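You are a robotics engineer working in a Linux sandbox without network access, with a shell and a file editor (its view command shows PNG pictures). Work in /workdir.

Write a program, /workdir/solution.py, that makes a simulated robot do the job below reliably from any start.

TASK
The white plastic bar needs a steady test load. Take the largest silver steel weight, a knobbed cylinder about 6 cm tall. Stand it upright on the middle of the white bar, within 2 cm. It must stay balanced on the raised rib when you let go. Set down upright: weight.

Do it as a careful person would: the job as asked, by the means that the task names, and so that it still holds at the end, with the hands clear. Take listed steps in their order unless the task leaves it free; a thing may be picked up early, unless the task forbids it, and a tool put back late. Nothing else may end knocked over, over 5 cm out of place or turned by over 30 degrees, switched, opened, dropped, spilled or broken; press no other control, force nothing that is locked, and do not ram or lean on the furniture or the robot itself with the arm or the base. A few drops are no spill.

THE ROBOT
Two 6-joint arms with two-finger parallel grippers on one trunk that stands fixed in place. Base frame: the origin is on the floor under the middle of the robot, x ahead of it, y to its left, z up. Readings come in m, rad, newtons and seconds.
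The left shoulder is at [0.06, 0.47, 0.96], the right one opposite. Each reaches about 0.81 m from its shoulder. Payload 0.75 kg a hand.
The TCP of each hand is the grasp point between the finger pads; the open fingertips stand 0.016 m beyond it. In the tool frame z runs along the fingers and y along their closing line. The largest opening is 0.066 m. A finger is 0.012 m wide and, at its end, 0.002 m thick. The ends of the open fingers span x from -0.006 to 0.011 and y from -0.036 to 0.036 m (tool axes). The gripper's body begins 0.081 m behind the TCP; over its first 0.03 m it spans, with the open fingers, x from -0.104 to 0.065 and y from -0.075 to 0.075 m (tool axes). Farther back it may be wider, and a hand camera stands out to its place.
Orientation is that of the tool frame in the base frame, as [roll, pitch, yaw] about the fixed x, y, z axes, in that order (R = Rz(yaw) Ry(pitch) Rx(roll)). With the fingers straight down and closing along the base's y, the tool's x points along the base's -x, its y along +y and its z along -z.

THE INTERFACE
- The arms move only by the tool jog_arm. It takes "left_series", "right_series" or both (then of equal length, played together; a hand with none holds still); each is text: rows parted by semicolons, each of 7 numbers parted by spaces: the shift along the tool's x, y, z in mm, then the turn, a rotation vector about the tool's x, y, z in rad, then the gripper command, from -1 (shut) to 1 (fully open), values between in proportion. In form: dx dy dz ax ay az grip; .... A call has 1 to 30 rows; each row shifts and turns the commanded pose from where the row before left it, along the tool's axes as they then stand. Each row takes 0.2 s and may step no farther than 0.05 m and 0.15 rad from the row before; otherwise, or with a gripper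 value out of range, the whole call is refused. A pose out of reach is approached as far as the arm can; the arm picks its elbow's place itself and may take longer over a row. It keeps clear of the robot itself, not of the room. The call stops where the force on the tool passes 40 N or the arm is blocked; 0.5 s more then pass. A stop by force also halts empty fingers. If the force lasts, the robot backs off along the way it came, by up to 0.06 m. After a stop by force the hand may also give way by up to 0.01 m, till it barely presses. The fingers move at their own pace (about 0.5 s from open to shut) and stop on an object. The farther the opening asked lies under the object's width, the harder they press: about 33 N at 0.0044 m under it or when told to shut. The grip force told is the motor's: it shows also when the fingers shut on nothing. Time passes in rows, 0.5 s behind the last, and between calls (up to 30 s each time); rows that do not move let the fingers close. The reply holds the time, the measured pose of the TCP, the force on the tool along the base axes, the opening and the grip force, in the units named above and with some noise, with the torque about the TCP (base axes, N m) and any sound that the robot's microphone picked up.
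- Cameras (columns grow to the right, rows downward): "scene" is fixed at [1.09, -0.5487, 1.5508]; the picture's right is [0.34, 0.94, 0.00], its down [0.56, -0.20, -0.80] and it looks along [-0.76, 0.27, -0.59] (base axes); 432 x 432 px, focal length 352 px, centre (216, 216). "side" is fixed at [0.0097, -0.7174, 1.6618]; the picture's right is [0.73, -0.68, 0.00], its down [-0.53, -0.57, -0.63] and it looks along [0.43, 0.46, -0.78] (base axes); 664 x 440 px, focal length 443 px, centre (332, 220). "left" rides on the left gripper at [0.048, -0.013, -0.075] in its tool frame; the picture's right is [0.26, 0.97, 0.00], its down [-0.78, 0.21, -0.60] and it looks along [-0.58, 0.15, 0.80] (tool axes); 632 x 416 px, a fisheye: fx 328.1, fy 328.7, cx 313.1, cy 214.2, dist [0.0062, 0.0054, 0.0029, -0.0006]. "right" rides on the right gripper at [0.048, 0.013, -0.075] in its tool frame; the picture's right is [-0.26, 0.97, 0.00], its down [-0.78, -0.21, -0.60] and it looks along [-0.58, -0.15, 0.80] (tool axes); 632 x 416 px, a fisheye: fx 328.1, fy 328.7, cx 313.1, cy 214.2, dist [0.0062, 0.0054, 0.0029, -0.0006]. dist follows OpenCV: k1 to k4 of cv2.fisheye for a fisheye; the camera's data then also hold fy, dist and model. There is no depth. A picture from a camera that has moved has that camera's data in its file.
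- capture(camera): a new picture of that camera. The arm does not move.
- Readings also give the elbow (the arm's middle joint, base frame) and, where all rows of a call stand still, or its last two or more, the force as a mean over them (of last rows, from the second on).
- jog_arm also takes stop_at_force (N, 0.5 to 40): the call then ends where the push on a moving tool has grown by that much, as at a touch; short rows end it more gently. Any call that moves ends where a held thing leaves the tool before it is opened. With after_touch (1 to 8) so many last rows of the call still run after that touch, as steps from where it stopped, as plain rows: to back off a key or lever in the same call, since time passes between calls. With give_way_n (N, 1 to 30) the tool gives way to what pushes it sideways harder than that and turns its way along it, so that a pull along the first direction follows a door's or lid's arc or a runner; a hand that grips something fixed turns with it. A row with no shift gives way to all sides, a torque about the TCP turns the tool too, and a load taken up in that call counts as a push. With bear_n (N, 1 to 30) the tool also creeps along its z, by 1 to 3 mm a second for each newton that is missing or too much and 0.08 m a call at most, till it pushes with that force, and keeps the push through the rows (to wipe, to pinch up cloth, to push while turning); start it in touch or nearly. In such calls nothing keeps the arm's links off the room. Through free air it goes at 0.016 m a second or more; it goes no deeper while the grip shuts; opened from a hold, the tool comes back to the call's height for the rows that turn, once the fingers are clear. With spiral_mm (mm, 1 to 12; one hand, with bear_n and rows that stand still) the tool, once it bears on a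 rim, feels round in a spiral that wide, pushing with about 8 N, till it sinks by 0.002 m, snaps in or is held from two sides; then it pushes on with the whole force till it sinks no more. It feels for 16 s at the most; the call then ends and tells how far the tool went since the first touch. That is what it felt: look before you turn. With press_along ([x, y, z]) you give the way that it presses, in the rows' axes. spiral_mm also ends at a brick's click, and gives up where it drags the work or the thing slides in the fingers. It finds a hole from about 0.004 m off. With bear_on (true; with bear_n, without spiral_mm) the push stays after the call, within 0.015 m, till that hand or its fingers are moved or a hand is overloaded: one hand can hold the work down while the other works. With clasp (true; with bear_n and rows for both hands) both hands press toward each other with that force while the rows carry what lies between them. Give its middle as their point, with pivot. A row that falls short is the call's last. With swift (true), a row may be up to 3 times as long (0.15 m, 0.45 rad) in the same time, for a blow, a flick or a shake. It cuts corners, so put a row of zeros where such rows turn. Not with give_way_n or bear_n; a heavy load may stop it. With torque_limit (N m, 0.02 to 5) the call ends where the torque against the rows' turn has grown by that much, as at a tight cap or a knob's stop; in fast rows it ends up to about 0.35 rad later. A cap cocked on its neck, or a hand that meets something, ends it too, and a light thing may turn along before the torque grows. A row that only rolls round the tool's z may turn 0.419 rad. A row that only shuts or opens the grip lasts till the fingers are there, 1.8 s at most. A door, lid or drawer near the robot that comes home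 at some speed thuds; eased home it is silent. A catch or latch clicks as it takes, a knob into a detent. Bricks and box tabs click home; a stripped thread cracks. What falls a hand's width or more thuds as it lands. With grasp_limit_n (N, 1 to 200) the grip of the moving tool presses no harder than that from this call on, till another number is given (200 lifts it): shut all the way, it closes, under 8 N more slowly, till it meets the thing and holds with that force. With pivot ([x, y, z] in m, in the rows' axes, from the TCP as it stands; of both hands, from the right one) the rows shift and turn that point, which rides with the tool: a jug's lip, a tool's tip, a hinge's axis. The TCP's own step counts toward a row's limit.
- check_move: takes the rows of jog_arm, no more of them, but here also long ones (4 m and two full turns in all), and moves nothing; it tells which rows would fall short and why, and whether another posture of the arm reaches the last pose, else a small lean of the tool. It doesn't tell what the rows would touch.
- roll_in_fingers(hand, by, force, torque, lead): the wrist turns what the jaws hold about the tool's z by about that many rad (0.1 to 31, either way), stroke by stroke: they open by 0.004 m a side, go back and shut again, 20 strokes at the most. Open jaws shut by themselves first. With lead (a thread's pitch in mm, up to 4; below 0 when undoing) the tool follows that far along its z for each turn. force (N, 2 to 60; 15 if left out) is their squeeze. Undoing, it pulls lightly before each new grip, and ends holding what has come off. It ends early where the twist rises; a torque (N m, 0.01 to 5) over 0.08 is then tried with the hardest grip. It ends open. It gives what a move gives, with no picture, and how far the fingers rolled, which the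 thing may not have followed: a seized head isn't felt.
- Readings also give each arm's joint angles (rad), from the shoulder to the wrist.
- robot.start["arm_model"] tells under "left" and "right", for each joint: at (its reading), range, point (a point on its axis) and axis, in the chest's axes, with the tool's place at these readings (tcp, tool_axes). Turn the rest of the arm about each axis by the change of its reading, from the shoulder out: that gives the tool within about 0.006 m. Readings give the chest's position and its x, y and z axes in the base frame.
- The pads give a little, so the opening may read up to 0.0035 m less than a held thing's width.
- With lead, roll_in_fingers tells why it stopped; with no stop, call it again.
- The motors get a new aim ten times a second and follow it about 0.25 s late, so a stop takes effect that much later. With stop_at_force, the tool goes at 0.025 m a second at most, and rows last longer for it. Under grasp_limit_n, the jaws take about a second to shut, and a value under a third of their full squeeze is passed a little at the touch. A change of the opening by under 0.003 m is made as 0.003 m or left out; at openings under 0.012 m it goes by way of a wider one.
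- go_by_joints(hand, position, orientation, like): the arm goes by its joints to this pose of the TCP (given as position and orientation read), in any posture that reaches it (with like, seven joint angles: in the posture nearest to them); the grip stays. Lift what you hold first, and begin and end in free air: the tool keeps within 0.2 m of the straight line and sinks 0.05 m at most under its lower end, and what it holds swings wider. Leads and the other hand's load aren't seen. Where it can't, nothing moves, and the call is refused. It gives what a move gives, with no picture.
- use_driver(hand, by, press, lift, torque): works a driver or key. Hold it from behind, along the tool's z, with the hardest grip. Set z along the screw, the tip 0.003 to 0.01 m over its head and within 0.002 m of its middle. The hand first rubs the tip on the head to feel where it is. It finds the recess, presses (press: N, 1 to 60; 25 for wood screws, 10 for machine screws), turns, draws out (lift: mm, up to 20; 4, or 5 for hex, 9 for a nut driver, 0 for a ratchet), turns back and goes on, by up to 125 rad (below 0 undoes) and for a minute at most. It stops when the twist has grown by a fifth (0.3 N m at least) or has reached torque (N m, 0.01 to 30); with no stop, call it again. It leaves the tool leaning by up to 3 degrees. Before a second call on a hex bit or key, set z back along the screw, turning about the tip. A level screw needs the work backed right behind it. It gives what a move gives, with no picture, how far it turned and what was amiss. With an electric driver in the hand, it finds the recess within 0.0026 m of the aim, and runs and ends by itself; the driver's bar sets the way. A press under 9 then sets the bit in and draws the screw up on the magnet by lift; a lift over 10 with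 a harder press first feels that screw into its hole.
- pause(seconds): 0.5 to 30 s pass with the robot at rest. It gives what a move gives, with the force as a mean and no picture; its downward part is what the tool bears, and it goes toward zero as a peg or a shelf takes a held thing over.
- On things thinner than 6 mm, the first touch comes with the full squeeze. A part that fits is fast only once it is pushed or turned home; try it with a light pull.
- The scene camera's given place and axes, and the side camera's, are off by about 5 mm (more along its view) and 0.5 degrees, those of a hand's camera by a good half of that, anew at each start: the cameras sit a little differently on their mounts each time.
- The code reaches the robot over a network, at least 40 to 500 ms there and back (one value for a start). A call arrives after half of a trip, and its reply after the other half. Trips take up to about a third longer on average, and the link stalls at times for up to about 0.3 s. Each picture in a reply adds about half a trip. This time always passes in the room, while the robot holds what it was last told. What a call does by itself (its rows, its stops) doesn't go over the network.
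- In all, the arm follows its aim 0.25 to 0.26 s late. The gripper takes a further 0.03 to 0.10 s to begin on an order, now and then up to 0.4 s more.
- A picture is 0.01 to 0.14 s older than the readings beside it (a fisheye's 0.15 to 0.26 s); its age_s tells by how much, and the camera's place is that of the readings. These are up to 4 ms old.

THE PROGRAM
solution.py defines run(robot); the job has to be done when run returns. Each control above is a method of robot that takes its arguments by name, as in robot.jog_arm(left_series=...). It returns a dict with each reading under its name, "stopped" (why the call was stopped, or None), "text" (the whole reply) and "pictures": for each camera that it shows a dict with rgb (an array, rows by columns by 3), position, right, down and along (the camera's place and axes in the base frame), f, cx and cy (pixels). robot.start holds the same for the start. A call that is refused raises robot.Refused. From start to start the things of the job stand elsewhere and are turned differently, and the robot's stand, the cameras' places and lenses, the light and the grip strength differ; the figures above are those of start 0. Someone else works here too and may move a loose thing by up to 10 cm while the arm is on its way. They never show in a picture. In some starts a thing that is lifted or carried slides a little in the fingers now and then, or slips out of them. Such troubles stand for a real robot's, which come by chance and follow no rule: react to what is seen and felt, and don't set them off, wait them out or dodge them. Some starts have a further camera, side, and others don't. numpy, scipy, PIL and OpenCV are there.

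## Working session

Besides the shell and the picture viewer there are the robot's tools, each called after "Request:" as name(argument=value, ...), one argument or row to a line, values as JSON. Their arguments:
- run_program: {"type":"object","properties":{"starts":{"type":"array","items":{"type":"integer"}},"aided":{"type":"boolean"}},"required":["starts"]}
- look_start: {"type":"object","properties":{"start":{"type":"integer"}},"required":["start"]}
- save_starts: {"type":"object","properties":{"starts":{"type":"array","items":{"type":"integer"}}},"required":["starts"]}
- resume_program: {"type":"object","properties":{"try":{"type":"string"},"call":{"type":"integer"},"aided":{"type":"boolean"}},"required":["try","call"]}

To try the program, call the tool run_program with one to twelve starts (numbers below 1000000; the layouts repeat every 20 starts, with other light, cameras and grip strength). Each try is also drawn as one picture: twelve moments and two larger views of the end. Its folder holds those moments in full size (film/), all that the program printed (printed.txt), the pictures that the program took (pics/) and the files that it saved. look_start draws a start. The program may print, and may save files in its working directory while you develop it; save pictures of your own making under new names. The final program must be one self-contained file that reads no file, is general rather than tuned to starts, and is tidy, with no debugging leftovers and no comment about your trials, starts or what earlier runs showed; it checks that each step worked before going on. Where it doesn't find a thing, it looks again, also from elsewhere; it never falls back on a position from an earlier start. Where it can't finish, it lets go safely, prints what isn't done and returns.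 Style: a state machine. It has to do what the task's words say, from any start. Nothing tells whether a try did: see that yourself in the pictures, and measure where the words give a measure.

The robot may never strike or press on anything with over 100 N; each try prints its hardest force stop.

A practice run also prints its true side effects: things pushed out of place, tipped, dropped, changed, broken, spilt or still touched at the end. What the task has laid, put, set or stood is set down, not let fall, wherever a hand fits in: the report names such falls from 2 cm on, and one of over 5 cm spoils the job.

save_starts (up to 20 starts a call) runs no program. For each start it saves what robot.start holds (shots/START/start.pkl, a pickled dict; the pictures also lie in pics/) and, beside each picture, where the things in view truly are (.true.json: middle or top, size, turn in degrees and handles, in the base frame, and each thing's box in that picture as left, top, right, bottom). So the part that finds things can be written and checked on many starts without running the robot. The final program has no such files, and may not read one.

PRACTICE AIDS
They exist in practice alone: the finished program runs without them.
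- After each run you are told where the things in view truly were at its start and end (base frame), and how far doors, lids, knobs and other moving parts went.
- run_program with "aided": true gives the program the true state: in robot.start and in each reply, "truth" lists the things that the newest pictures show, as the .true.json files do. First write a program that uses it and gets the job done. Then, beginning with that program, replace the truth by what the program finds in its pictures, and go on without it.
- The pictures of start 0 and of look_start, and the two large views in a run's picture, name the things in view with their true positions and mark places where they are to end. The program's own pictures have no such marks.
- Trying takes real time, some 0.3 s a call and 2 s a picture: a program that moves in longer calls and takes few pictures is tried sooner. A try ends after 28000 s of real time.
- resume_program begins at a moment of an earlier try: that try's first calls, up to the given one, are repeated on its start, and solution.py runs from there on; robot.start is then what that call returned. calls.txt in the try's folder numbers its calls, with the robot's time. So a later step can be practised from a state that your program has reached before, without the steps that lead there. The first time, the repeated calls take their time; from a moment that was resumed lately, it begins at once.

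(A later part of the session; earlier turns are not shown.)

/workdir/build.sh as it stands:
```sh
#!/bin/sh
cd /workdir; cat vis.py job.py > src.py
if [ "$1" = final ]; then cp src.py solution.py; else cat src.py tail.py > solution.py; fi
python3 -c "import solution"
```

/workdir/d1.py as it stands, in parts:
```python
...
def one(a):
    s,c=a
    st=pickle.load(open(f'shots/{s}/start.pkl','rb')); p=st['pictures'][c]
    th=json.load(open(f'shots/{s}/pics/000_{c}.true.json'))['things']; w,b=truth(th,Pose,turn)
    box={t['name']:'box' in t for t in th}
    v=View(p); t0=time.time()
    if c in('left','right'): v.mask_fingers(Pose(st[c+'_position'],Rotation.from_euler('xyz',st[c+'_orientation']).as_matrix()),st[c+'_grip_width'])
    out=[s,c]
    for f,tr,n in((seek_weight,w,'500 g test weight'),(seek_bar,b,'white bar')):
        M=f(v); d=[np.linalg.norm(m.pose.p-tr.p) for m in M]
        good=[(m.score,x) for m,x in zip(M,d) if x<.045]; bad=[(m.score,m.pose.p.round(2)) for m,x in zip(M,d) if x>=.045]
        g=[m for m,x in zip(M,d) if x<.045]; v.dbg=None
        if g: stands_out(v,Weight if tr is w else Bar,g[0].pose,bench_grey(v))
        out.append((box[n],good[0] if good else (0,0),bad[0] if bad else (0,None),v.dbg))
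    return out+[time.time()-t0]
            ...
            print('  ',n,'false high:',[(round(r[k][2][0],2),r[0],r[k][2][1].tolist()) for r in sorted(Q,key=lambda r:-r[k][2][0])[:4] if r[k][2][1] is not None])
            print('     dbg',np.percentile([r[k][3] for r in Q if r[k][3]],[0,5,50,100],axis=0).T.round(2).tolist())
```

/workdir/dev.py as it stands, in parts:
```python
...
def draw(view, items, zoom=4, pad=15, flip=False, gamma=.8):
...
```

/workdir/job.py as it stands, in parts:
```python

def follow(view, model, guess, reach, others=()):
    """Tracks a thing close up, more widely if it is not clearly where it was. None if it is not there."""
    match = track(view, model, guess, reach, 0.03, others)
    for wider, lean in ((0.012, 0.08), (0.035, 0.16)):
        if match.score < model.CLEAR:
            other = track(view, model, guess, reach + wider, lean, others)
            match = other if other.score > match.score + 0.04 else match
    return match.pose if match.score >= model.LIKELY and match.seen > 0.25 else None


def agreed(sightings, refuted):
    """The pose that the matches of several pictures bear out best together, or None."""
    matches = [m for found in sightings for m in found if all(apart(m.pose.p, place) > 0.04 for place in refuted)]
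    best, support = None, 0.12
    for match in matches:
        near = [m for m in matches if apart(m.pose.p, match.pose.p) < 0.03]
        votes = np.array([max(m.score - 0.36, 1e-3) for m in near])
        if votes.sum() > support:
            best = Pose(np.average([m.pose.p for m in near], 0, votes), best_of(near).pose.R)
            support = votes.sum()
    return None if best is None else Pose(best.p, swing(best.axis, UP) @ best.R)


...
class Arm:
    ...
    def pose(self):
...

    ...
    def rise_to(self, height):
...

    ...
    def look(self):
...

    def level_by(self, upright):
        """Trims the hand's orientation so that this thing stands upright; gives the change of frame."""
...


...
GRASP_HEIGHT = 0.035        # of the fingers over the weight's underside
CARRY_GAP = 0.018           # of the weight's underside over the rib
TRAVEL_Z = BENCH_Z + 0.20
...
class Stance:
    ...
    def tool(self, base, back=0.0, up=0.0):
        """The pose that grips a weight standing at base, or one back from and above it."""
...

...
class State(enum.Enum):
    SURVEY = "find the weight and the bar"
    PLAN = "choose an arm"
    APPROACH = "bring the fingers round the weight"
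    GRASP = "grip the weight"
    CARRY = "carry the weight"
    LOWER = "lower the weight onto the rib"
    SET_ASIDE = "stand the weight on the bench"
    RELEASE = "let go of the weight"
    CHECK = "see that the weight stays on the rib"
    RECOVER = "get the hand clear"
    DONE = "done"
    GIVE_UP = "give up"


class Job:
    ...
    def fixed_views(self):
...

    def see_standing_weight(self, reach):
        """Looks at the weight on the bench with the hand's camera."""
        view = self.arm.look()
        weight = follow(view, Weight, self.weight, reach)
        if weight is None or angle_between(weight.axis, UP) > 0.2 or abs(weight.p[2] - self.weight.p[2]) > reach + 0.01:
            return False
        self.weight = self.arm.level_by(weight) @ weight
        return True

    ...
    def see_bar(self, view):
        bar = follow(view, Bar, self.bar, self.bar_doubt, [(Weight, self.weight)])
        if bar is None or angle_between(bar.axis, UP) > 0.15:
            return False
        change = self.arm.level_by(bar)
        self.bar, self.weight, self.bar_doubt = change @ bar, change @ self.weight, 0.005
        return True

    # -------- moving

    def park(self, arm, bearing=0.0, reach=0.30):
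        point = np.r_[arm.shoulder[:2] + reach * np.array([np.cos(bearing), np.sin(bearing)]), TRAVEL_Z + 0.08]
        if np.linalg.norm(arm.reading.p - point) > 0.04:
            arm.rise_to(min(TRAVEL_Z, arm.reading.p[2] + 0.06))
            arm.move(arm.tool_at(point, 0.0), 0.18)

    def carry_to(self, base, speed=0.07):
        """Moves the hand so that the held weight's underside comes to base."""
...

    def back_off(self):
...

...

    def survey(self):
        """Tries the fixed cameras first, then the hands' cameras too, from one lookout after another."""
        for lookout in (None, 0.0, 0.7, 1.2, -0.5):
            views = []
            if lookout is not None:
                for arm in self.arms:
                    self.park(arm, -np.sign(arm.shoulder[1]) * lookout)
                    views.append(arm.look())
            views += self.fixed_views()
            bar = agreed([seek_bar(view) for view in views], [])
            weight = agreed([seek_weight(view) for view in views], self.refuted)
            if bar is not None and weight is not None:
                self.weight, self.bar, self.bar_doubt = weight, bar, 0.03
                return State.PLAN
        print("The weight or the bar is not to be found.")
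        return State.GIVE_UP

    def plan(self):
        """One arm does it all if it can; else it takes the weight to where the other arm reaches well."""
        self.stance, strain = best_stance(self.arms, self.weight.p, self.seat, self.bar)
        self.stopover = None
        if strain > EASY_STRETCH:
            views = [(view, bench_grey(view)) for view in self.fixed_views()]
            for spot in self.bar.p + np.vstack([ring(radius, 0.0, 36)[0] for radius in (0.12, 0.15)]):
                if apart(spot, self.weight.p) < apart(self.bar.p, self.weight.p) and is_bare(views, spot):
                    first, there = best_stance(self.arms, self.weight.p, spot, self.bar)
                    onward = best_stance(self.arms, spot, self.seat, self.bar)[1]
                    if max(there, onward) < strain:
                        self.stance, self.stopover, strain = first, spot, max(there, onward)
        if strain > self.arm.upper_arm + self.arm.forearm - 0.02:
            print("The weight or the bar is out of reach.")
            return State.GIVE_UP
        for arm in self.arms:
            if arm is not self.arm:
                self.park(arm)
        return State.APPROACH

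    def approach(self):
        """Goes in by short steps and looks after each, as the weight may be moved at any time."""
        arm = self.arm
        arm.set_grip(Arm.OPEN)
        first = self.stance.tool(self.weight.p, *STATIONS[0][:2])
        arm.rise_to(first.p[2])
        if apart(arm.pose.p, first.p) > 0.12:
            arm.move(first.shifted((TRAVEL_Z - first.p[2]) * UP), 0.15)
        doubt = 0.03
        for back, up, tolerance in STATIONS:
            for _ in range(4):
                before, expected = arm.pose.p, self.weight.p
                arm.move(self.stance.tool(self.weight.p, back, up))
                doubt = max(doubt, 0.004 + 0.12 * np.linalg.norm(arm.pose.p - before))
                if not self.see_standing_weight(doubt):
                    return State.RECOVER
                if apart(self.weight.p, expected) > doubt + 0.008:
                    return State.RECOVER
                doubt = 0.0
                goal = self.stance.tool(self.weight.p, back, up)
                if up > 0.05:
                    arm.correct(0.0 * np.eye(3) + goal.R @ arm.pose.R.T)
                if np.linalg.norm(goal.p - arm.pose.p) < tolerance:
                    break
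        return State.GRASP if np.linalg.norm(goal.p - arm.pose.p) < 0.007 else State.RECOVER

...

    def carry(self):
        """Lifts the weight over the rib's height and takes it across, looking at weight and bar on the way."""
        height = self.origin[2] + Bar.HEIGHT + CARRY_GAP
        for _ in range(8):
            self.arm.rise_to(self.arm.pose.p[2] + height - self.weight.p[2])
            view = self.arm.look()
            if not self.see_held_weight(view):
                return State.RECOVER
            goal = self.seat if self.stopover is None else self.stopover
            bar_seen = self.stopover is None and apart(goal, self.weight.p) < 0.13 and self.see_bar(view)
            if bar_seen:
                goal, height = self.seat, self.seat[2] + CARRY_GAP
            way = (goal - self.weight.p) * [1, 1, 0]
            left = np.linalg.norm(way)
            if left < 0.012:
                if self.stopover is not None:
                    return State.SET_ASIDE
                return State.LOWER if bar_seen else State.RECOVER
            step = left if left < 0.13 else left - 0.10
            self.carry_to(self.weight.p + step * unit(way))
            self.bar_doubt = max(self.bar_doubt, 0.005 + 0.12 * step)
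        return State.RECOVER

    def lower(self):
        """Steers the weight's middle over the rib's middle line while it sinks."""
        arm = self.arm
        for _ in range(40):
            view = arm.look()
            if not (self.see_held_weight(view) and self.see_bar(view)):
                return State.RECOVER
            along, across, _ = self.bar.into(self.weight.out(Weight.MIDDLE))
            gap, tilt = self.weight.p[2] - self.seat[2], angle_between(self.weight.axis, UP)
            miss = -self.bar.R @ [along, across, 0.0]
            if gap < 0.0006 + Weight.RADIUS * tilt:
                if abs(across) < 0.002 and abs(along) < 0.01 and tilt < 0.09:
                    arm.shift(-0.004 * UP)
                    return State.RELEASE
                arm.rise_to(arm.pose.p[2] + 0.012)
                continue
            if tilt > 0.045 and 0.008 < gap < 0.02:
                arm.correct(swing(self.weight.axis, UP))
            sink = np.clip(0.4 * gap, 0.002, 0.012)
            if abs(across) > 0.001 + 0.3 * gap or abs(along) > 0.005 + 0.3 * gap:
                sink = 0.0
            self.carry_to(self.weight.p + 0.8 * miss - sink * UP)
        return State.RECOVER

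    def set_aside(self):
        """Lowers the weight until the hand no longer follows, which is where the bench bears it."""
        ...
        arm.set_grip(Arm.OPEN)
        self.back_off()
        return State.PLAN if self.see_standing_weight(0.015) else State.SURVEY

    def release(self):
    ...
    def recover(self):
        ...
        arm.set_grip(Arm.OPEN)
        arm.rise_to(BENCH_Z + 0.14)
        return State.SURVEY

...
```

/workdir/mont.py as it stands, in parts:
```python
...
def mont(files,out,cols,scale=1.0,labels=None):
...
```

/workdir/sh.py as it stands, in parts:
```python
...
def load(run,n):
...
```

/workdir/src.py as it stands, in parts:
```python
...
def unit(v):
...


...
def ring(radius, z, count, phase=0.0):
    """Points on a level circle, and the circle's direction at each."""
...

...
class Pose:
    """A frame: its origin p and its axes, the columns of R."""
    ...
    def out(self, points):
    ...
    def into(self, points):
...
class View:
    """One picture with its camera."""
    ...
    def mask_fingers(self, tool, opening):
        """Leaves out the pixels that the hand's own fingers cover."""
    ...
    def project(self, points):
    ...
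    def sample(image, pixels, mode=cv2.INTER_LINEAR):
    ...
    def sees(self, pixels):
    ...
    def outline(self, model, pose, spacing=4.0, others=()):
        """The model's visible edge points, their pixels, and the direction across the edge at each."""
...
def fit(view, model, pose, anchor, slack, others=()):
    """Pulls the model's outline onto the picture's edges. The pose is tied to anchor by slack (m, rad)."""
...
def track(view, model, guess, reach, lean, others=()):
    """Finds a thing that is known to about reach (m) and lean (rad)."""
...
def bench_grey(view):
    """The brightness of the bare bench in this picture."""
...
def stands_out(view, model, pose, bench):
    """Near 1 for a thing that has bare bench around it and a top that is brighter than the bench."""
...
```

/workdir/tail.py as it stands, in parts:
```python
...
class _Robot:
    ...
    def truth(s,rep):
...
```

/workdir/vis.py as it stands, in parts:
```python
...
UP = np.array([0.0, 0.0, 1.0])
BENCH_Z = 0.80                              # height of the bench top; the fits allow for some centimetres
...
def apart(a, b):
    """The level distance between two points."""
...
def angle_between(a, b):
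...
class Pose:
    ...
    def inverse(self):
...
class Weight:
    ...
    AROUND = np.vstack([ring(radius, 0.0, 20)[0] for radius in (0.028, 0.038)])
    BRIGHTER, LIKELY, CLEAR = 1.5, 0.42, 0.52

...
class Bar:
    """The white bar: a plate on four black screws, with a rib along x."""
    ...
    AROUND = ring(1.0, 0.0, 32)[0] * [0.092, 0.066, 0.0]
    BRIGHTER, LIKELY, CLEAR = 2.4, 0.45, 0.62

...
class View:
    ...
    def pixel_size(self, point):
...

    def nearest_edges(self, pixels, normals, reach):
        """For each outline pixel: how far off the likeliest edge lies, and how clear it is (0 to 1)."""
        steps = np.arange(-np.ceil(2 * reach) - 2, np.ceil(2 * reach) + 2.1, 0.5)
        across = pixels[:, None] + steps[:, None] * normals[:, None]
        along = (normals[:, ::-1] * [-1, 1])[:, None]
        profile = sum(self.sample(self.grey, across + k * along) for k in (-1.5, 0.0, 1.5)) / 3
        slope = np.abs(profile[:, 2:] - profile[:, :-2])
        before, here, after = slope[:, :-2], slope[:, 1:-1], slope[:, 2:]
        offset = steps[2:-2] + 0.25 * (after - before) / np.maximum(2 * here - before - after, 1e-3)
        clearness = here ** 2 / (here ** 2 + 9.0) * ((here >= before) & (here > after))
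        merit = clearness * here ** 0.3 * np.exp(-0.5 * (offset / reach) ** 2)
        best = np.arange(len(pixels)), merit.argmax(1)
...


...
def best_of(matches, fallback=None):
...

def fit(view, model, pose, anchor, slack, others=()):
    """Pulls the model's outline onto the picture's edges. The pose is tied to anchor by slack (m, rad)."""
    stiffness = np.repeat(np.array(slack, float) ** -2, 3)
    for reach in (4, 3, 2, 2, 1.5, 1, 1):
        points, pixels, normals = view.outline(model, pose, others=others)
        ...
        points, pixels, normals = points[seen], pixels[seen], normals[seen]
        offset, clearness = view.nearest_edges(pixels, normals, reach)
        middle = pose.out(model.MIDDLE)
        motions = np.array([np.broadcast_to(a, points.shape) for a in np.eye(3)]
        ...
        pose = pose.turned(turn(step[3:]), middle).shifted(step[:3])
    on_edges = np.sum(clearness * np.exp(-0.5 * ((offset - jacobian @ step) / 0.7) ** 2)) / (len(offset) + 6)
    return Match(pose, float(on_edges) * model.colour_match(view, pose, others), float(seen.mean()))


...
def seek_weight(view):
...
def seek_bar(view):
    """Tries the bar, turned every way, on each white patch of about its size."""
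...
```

View /workdir/v/sh.png

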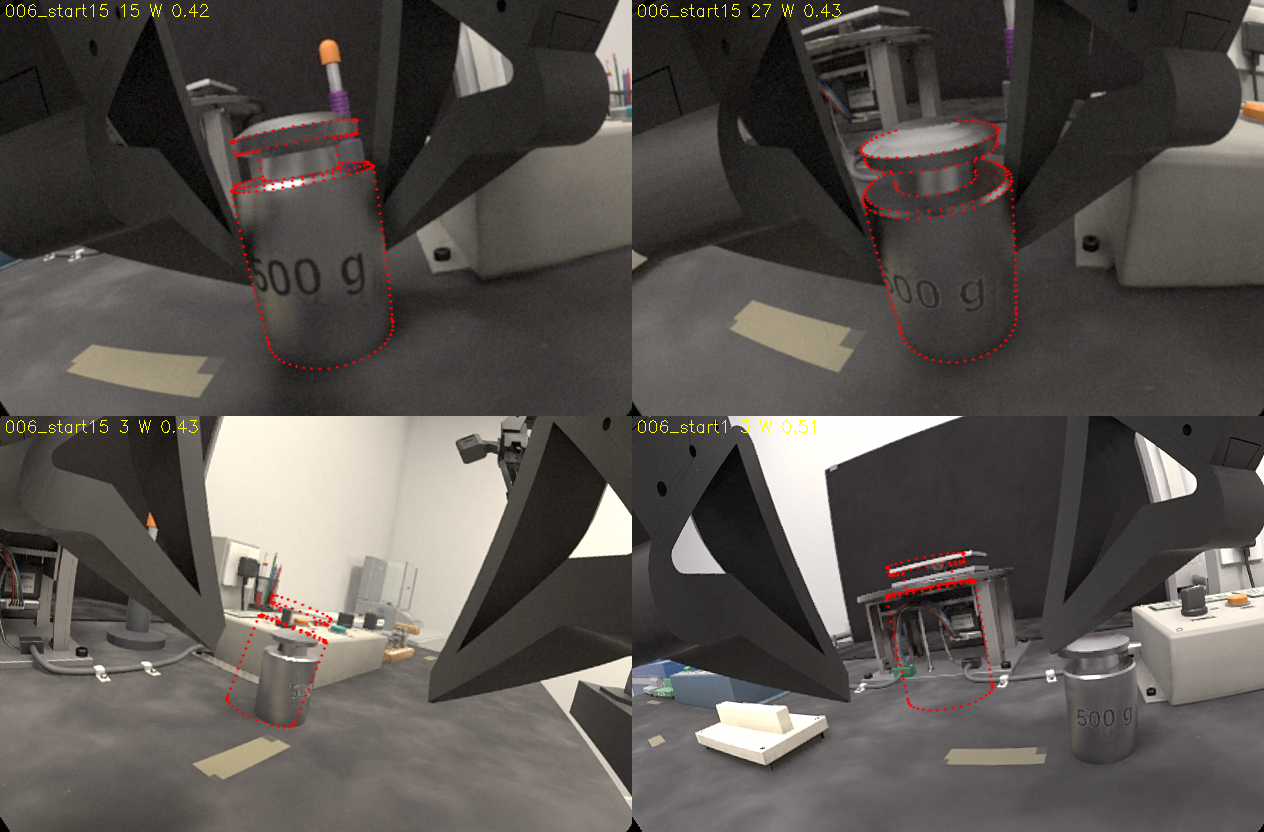

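```bash
cd /workdir && export OMP_NUM_THREADS=1 && cat > e1.py <<'E'
# collect true and false weight fits in hand pictures
from sh import *
import glob
from multiprocessing import Pool
cv2.setNumThreads(1)
def one(run):
    L=pickle.load(open(f'runs/{run}/log.pkl','rb')); out=[]; rng=np.random.default_rng(1)
    for n,P in enumerate(L):
        if 'camera' not in P or not P['truth']: continue
        w,b=truth(P['truth'],Pose,turn)
        if w is None: continue
        v=View(P['pic']); v.camera=Pose(*P['camera']); v.mask_fingers(Pose(*P['tool']),P['opening'])
        C=[c for c in P['calls'] if c[0]=='Weight']
        if not C: continue
        c=max(C,key=lambda c:c[5]); p=Pose(*c[4])
        if np.linalg.norm(p.p-w.p)<.035 and abs(p.p[2]-w.p[2])<.02: out.append((run,n,1,(p.p,p.R)))
        if w.p[2]<.805 and P['opening']>.06 and np.linalg.norm(w.p-P['tool'][0])>.06:
            for k in range(3):
                a=rng.uniform(0,6.3); g=Pose(w.p+rng.uniform(.07,.1)*np.array([np.cos(a),np.sin(a),0]))
                m=track(v,Weight,g,.03,.08)
                if m.seen>.5 and np.linalg.norm(m.pose.p-p.p)>.02 and np.linalg.norm(m.pose.p-w.p)>.03: out.append((run,n,0,(m.pose.p,m.pose.R)))
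    return out
if __name__=='__main__':
    runs=[r[5:] for a in sys.argv[1:] for r in sorted(glob.glob(f'runs/{a}_*'))]
    R=sum(Pool(2).map(one,runs),[]); pickle.dump(R,open('fits.pkl','wb')); print(len(R),sum(r[2] for r in R))
E
python3 e1.py 006; cat > e2.py <<'E'
from sh import *
R=pickle.load(open('fits.pkl','rb')); cache={}; F=[]
for run,n,t,p in R:
    if run not in cache: cache={run:pickle.load(open(f'runs/{run}/log.pkl','rb'))}
    P=cache[run][n]; v=View(P['pic']); v.camera=Pose(*P['camera']); v.mask_fingers(Pose(*P['tool']),P['opening']); p=Pose(*p)
    m=fit(v,Weight,p,p,(.001,.005))
    pts=np.vstack([ring(.019,z,40)[0] for z in np.linspace(.005,.041,13)]); e=p.into(v.camera.p)
    pts=pts[(unit(pts*[1,1,0])*unit(e-pts)).sum(1)>.3]
    a=v.project(p.out(pts)); d=unit(v.project(p.out(pts+[0,0,.001]))-a); ok=v.sees(a); a,d=a[ok],d[ok]
    g=cv2.GaussianBlur(v.grey,(0,0),1.0); x=np.abs(v.sample(g,a+1.5*d)-v.sample(g,a-1.5*d)); I=v.sample(g,a)
    F.append((t,m.score,np.mean(1/(1+(x/(3+.08*I))**2)),np.linalg.norm(p.p-v.camera.p),stands_out(v,Weight,p,bench_grey(v))))
F=np.array(F); np.set_printoptions(precision=2,suppress=True)
for t in(1,0):
    print(t); print(np.percentile(F[F[:,0]==t][:,1:],[0,5,25,50,75,95,100],axis=0).T)
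G=F[F[:,0]==0]; print(G[np.argsort(-G[:,1])[:10]])
E
python3 e2.py
```

```text
203 109
1
[[0.42 0.51 0.55 0.62 0.66 0.71 0.76]
 [0.8  0.88 0.9  0.92 0.93 0.94 0.95]
 [0.1  0.1  0.1  0.11 0.16 0.23 0.23]
 [0.14 0.29 1.   1.   1.   1.   1.  ]]
0
[[0.1  0.14 0.18 0.28 0.35 0.43 0.52]
 [0.46 0.66 0.81 0.91 0.95 0.97 0.99]
 [0.08 0.09 0.15 0.21 0.23 0.3  0.35]
 [0.   0.   0.53 0.77 1.   1.   1.  ]]
[[0.   0.52 0.73 0.29 1.  ]
 [0.   0.51 0.86 0.2  1.  ]
 [0.   0.49 0.82 0.33 0.64]
 [0.   0.46 0.95 0.22 0.95]
 [0.   0.45 0.75 0.23 0.95]
 [0.   0.42 0.8  0.21 1.  ]
 [0.   0.42 0.95 0.27 0.88]
 [0.   0.42 0.83 0.22 1.  ]
 [0.   0.42 0.5  0.35 0.44]
 [0.   0.41 0.65 0.21 1.  ]]
```

```bash
cd /workdir && export OMP_NUM_THREADS=1 && cat >> e2.py <<'E'
ims=[];lab=[]
for k in [k for k in np.argsort(-F[:,1]) if F[k,0]==0][:10]:
    run,n,t,p=R[k]; P,v=load(run,n); ims.append(draw(v,[(Weight,Pose(*p),())],zoom=230,pad=25,flip=True)); lab.append('%.2f z%.3f'%(F[k,1],p[0][2]))
mont(ims,'v/e2.png',5,1,lab)
E
python3 e2.py >/dev/null
```

```text
(no output)
```

View /workdir/v/e2.png

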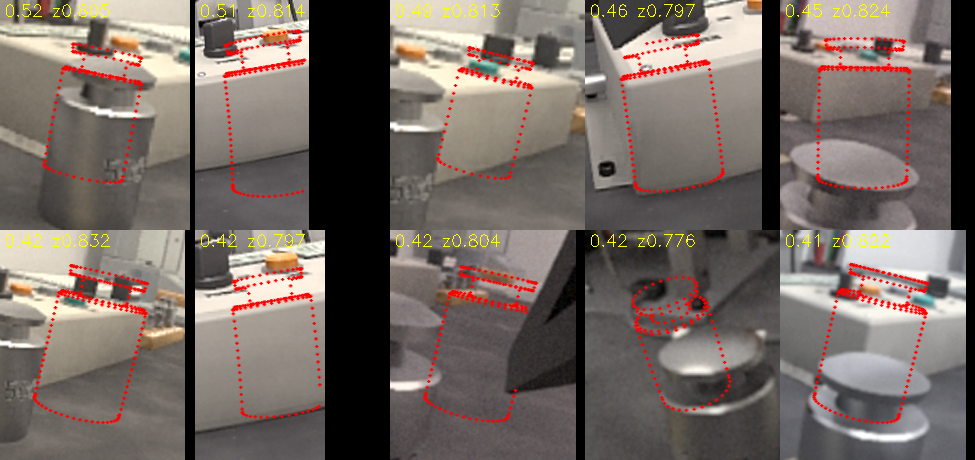

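```bash
cd /workdir && export OMP_NUM_THREADS=1 && cat > e3.py <<'E'
from sh import *
R=pickle.load(open('fits.pkl','rb')); cache={}; F=[]
def edges(v,pixels,normals,ks,thr,wide):
    steps=np.arange(-5,5.1,.5); across=pixels[:,None]+steps[:,None]*normals[:,None]; along=(normals[:,::-1]*[-1,1])[:,None]
    prof=sum(v.sample(v.grey,across+k*along) for k in ks)/len(ks)
    slope=np.abs(prof[:,wide:]-prof[:,:-wide]); st=(steps[wide:]+steps[:-wide])/2
    b,h,a=slope[:,:-2],slope[:,1:-1],slope[:,2:]
    off=st[1:-1]+.25*(a-b)/np.maximum(2*h-a-b,1e-3); cl=h**2/(h**2+thr**2)*((h>=b)&(h>a))
    k=(cl*h**.3*np.exp(-.5*off**2)).argmax(1); i=np.arange(len(k)); return off[i,k],cl[i,k]
for run,n,t,p in R:
    if run not in cache: cache={run:pickle.load(open(f'runs/{run}/log.pkl','rb'))}
    P=cache[run][n]; v=View(P['pic']); v.camera=Pose(*P['camera']); v.mask_fingers(Pose(*P['tool']),P['opening']); p=Pose(*p)
    _,px,nm=v.outline(Weight,p); ok=v.sees(px); px,nm=px[ok],nm[ok]; row=[t]
    d=px[:,None]-px; dn=(d*nm[:,None]).sum(2); dt2=(d**2).sum(2)-dn**2
    share=1/(np.exp(-.5*(dn/1.5)**2-.5*dt2/3**2)*(nm@nm.T)**2).sum(1)
    for ks,thr,wide in(((-1.5,0,1.5),3,2),((-3,-1.5,0,1.5,3),3,3),((-3,-1.5,0,1.5,3),4,4)):
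        off,cl=edges(v,px,nm,ks,thr,wide); s=cl*np.exp(-.5*(off/.7)**2)
        row+=[s.mean(),(s*share).sum()/share.sum(),np.sqrt(np.linalg.det((nm*(s*share)[:,None]).T@nm)/np.linalg.det((nm*share[:,None]).T@nm))]
    F.append(row)
F=np.array(F); np.set_printoptions(precision=2,suppress=True)
print(np.c_[np.percentile(F[F[:,0]==1][:,1:],[0,5,50],axis=0).T,np.percentile(F[F[:,0]==0][:,1:],[50,95,100],axis=0).T])
E
python3 e3.py
```

```text
[[0.43 0.52 0.63 0.29 0.47 0.54]
 [0.46 0.54 0.61 0.27 0.4  0.47]
 [0.38 0.5  0.58 0.25 0.4  0.44]
 [0.48 0.55 0.67 0.31 0.49 0.55]
 [0.51 0.58 0.65 0.29 0.42 0.47]
 [0.44 0.55 0.62 0.27 0.42 0.46]
 [0.46 0.54 0.66 0.29 0.47 0.54]
 [0.5  0.57 0.63 0.27 0.41 0.45]
 [0.42 0.53 0.61 0.25 0.4  0.44]]
```

```bash
cd /workdir && export OMP_NUM_THREADS=1 && python3 - <<'E'
s=open('vis.py').read()
a=s.index('        steps = np.arange(-np.ceil(2 * reach)'); b=s.index('        merit = ')
s=s[:a]+'''        steps = np.arange(-np.ceil(2 * reach) - 2, np.ceil(2 * reach) + 2.1, 0.5)
        across = pixels[:, None] + steps[:, None] * normals[:, None]
        along = (normals[:, ::-1] * [-1, 1])[:, None]
        profile = sum(self.sample(self.grey, across + k * along) for k in np.linspace(-length, length, 5)) / 5
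        slope = np.abs(profile[:, 3:] - profile[:, :-3])
        before, here, after = slope[:, :-2], slope[:, 1:-1], slope[:, 2:]
        offset = steps[2:-3] + 0.25 + 0.25 * (after - before) / np.maximum(2 * here - before - after, 1e-3)
        clearness = here ** 2 / (here ** 2 + 12.0) * ((here >= before) & (here > after))
'''+s[b:]
s=s.replace("def nearest_edges(self, pixels, normals, reach):","def nearest_edges(self, pixels, normals, reach, length):")
s=s.replace("        offset, clearness = view.nearest_edges(pixels, normals, reach)\n","        offset, clearness = view.nearest_edges(pixels, normals, reach, length)\n")
s=s.replace("    for reach in (4, 3, 2, 2, 1.5, 1, 1):","    length = np.clip(0.05 * model.SIZE / view.pixel_size(pose.p), 1.5, 3.0)\n    for reach in (4, 3, 2, 2, 1.5, 1, 1):")
s=s.replace("""    on_edges = np.sum(clearness * np.exp(-0.5 * ((offset - jacobian @ step) / 0.7) ** 2)) / (len(offset) + 6)
""","""    share = shares(pixels, normals)
    on_edges = np.sum(share * clearness * np.exp(-0.5 * ((offset - jacobian @ step) / 0.7) ** 2)) / (share.sum() + 3)
""")
s=s.replace('''def fit(view''','''def shares(pixels, normals):
    """Weights for outline points such that edges which fall on each other in the picture count once."""
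    between = pixels[:, None] - pixels
    across = (between * normals[:, None]).sum(2) ** 2
    along = (between ** 2).sum(2) - across
    return 1 / (np.exp(-across / 4.5 - along / 18) * (normals @ normals.T) ** 2 + 1e-9).sum(1)


def fit(view''',1)
open('vis.py','w').write(s)
d=open('d1.py').read()
d=d.replace("; v.dbg=None","").replace(",v.dbg))",",None))").replace("            print('     dbg'","            #print('     dbg'")
open('d1.py','w').write(d)
E
python3 d1.py 0 40 scene,side
```

```text
scene time 1.0
   weight true low: [(0.48, 13), (0.53, 0), (0.53, 11), (0.54, 28), (0.58, 2), (0.61, 29), (0.62, 9), (0.62, 20), (0.62, 31)] med 0.65 maxerr 0.018
   weight false high: [(0.49, 10, [0.54, -0.26, 0.8]), (0.45, 9, [0.7, 0.06, 0.8]), (0.44, 11, [0.78, 0.07, 0.8]), (0.44, 18, [0.51, -0.32, 0.8])]
   bar true low: [(0.64, 0), (0.66, 13), (0.67, 11), (0.71, 27), (0.74, 28), (0.75, 21), (0.76, 2), (0.76, 37), (0.78, 30)] med 0.83 maxerr 0.019
   bar false high: [(0.45, 1, [0.56, -0.31, 0.8]), (0.45, 35, [0.55, -0.26, 0.8]), (0.41, 0, [0.75, -0.59, 0.8]), (0.39, 4, [0.53, -0.42, 0.8])]
side time 1.3
   weight true low: [(0.55, 0), (0.55, 25), (0.58, 3), (0.58, 29), (0.59, 15), (0.6, 28), (0.62, 35), (0.63, 2), (0.63, 5)] med 0.65 maxerr 0.011
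   weight false high: [(0.45, 39, [0.66, -0.54, 0.8]), (0.45, 13, [0.56, 0.77, 0.8]), (0.44, 23, [0.64, -0.25, 0.8]), (0.42, 19, [0.52, 0.6, 0.8])]
   bar true low: [(0.69, 0), (0.72, 12), (0.74, 3), (0.75, 13), (0.75, 15), (0.78, 6), (0.79, 16), (0.79, 25), (0.79, 38)] med 0.83 maxerr 0.011
   bar false high: [(0.62, 30, [0.55, 0.74, 0.8]), (0.5, 0, [0.73, -0.61, 0.8]), (0.49, 34, [0.65, 0.64, 0.8]), (0.48, 11, [0.74, -0.54, 0.8])]
```

```bash
cd /workdir && python3 - <<'E'
s=open('job.py').read()
def rep(a,b,new):
    global s
    i=s.index(a); j=s.index(b,i); s=s[:i]+new+s[j:]
rep('def follow(','def agreed(','''def follow(view, model, guess, reach, others=()):
    """The pose of a thing that is upright and within reach of the guess, or None if it is not there."""
    lean = 0.02 + 2 * reach
    match = track(view, model, guess, reach, lean, others)
    strayed = match.pose.p - guess.p
    near = np.linalg.norm(strayed) < 0.006 + 1.5 * reach and abs(strayed[2]) < 0.006 + 0.7 * reach
    near = near and angle_between(match.pose.axis, guess.axis) < 0.05 + 1.5 * lean
    return match.pose if near and match.seen > 0.12 and match.score > min(0.34 + 4 * reach, 0.46) else None


''')
rep('    def see_standing_weight','    # -------- moving','''    def see_standing_weight(self, doubt):
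        """Looks at the weight on the bench with the hand's camera."""
        weight = follow(self.arm.look(), Weight, self.weight, doubt)
        if weight is not None:
            self.weight = self.arm.level_by(weight) @ weight
        return weight is not None

    def see_held_weight(self, view):
        """Finds how the weight sits in the fingers, where it may have slid or swung."""
        if not self.arm.holds:
            return False
        guess = self.arm.pose @ self.held
        match = track(view, Weight, guess, 0.004, 0.03)
        for reach, lean in ((0.012, 0.1), (0.025, 0.25)):
            if match.score < 0.48:
                match = best_of([match, track(view, Weight, guess, reach, lean)])
        if match.score > 0.38:
            self.weight, self.held = match.pose, self.arm.pose.inverse() @ match.pose
        return match.score > 0.38

    def see_bar(self, view):
        bar = follow(view, Bar, self.bar, self.bar_doubt, [(Weight, self.weight)])
        if bar is not None:
            change = self.arm.level_by(bar)
            self.bar, self.weight, self.bar_doubt = change @ bar, change @ self.weight, 0.005
        return bar is not None

''')
rep('    def survey(','    def plan(','''    def survey(self):
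        """Looks from where the hands are, then from one lookout after another."""
        for lookout in (None, 0.0, 0.7, 1.2, -0.5):
            if lookout is not None:
                for arm in self.arms:
                    self.park(arm, -np.sign(arm.shoulder[1]) * lookout)
            views = self.fixed_views() + [arm.look() for arm in self.arms]
            bar = agreed([seek_bar(view) for view in views], [])
            weight = agreed([seek_weight(view) for view in views], self.refuted)
            if bar is not None and weight is not None:
                self.weight, self.bar, self.bar_doubt = weight, bar, 0.03
                return State.PLAN
        print("The weight or the bar is not to be found.")
        return State.GIVE_UP

''')
s=s.replace('''                if apart(self.weight.p, expected) > doubt + 0.008:
                    return State.RECOVER
''','').replace("before, expected = arm.pose.p, self.weight.p","before = arm.pose.p").replace("0.0 * np.eye(3) + ","")
rep('    def carry(','    def lower(','''    def carry(self):
        """Lifts the weight over the rib's height and takes it to the stopover, or to where the bar is in view."""
        goal = self.stopover
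        if goal is None:
            goal = self.seat - 0.05 * unit(self.stance.tool(self.seat).axis * [1, 1, 0])
        goal = np.r_[goal[:2], self.origin[2] + Bar.HEIGHT + CARRY_GAP]
        for _ in range(8):
            self.arm.rise_to(self.arm.pose.p[2] + goal[2] - self.weight.p[2])
            if not self.see_held_weight(self.arm.look()):
                return State.RECOVER
            way = goal - self.weight.p
            if np.linalg.norm(way[:2]) < 0.015:
                return State.ALIGN if self.stopover is None else State.SET_ASIDE
            if way[2] < 0.006:
                self.carry_to(self.weight.p + way / np.ceil(np.linalg.norm(way) / 0.1))
        return State.RECOVER

    def align(self):
        """Finds the bar from close by and brings the weight over its middle."""
        self.bar_doubt = 0.03
        for _ in range(6):
            view = self.arm.look()
            if not (self.see_held_weight(view) and self.see_bar(view)):
                return State.RECOVER
            way = self.seat + CARRY_GAP * UP - self.weight.p
            if way[2] > 0.008:
                self.arm.rise_to(self.arm.pose.p[2] + way[2])
            elif np.linalg.norm(way[:2]) < 0.012:
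                return State.LOWER
            else:
                self.carry_to(self.weight.p + way, 0.05)
                self.bar_doubt += 0.12 * np.linalg.norm(way)
        return State.RECOVER

''')
s=s.replace('''    LOWER = "lower''','''    ALIGN = "bring the weight over the bar"
    LOWER = "lower''')
s=s.replace("CARRY_GAP = 0.018 ","CARRY_GAP = 0.016 ")
s=s.replace('''        arm.rise_to(BENCH_Z + 0.14)
''','''        self.back_off()
        arm.rise_to(BENCH_Z + 0.14)
''')
s=s.replace('''                    if max(there, onward) < strain:
                        self.stance, self.stopover, strain = first, spot, max(there, onward)
''','''                    detour = apart(spot, self.weight.p) + apart(spot, self.bar.p)
                    relays.append((max(there, onward, 0.5) + 0.1 * detour, max(there, onward), first, spot))
            _, eased, first, spot = min(relays, key=lambda relay: relay[0])
            if eased < strain:
                self.stance, self.stopover, strain = first, spot, eased
''').replace('''            for spot in self.bar.p''','''            relays = [(np.inf, np.inf, None, None)]
            for spot in self.bar.p''')
open('job.py','w').write(s)
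v=open('vis.py').read()
v=v.replace("BRIGHTER, LIKELY, CLEAR = 1.5, 0.42, 0.52","BRIGHTER = 1.5").replace("BRIGHTER, LIKELY, CLEAR = 2.4, 0.45, 0.62","BRIGHTER = 2.4")
open('vis.py','w').write(v)
E
./build.sh
```

```text
(no output)
```

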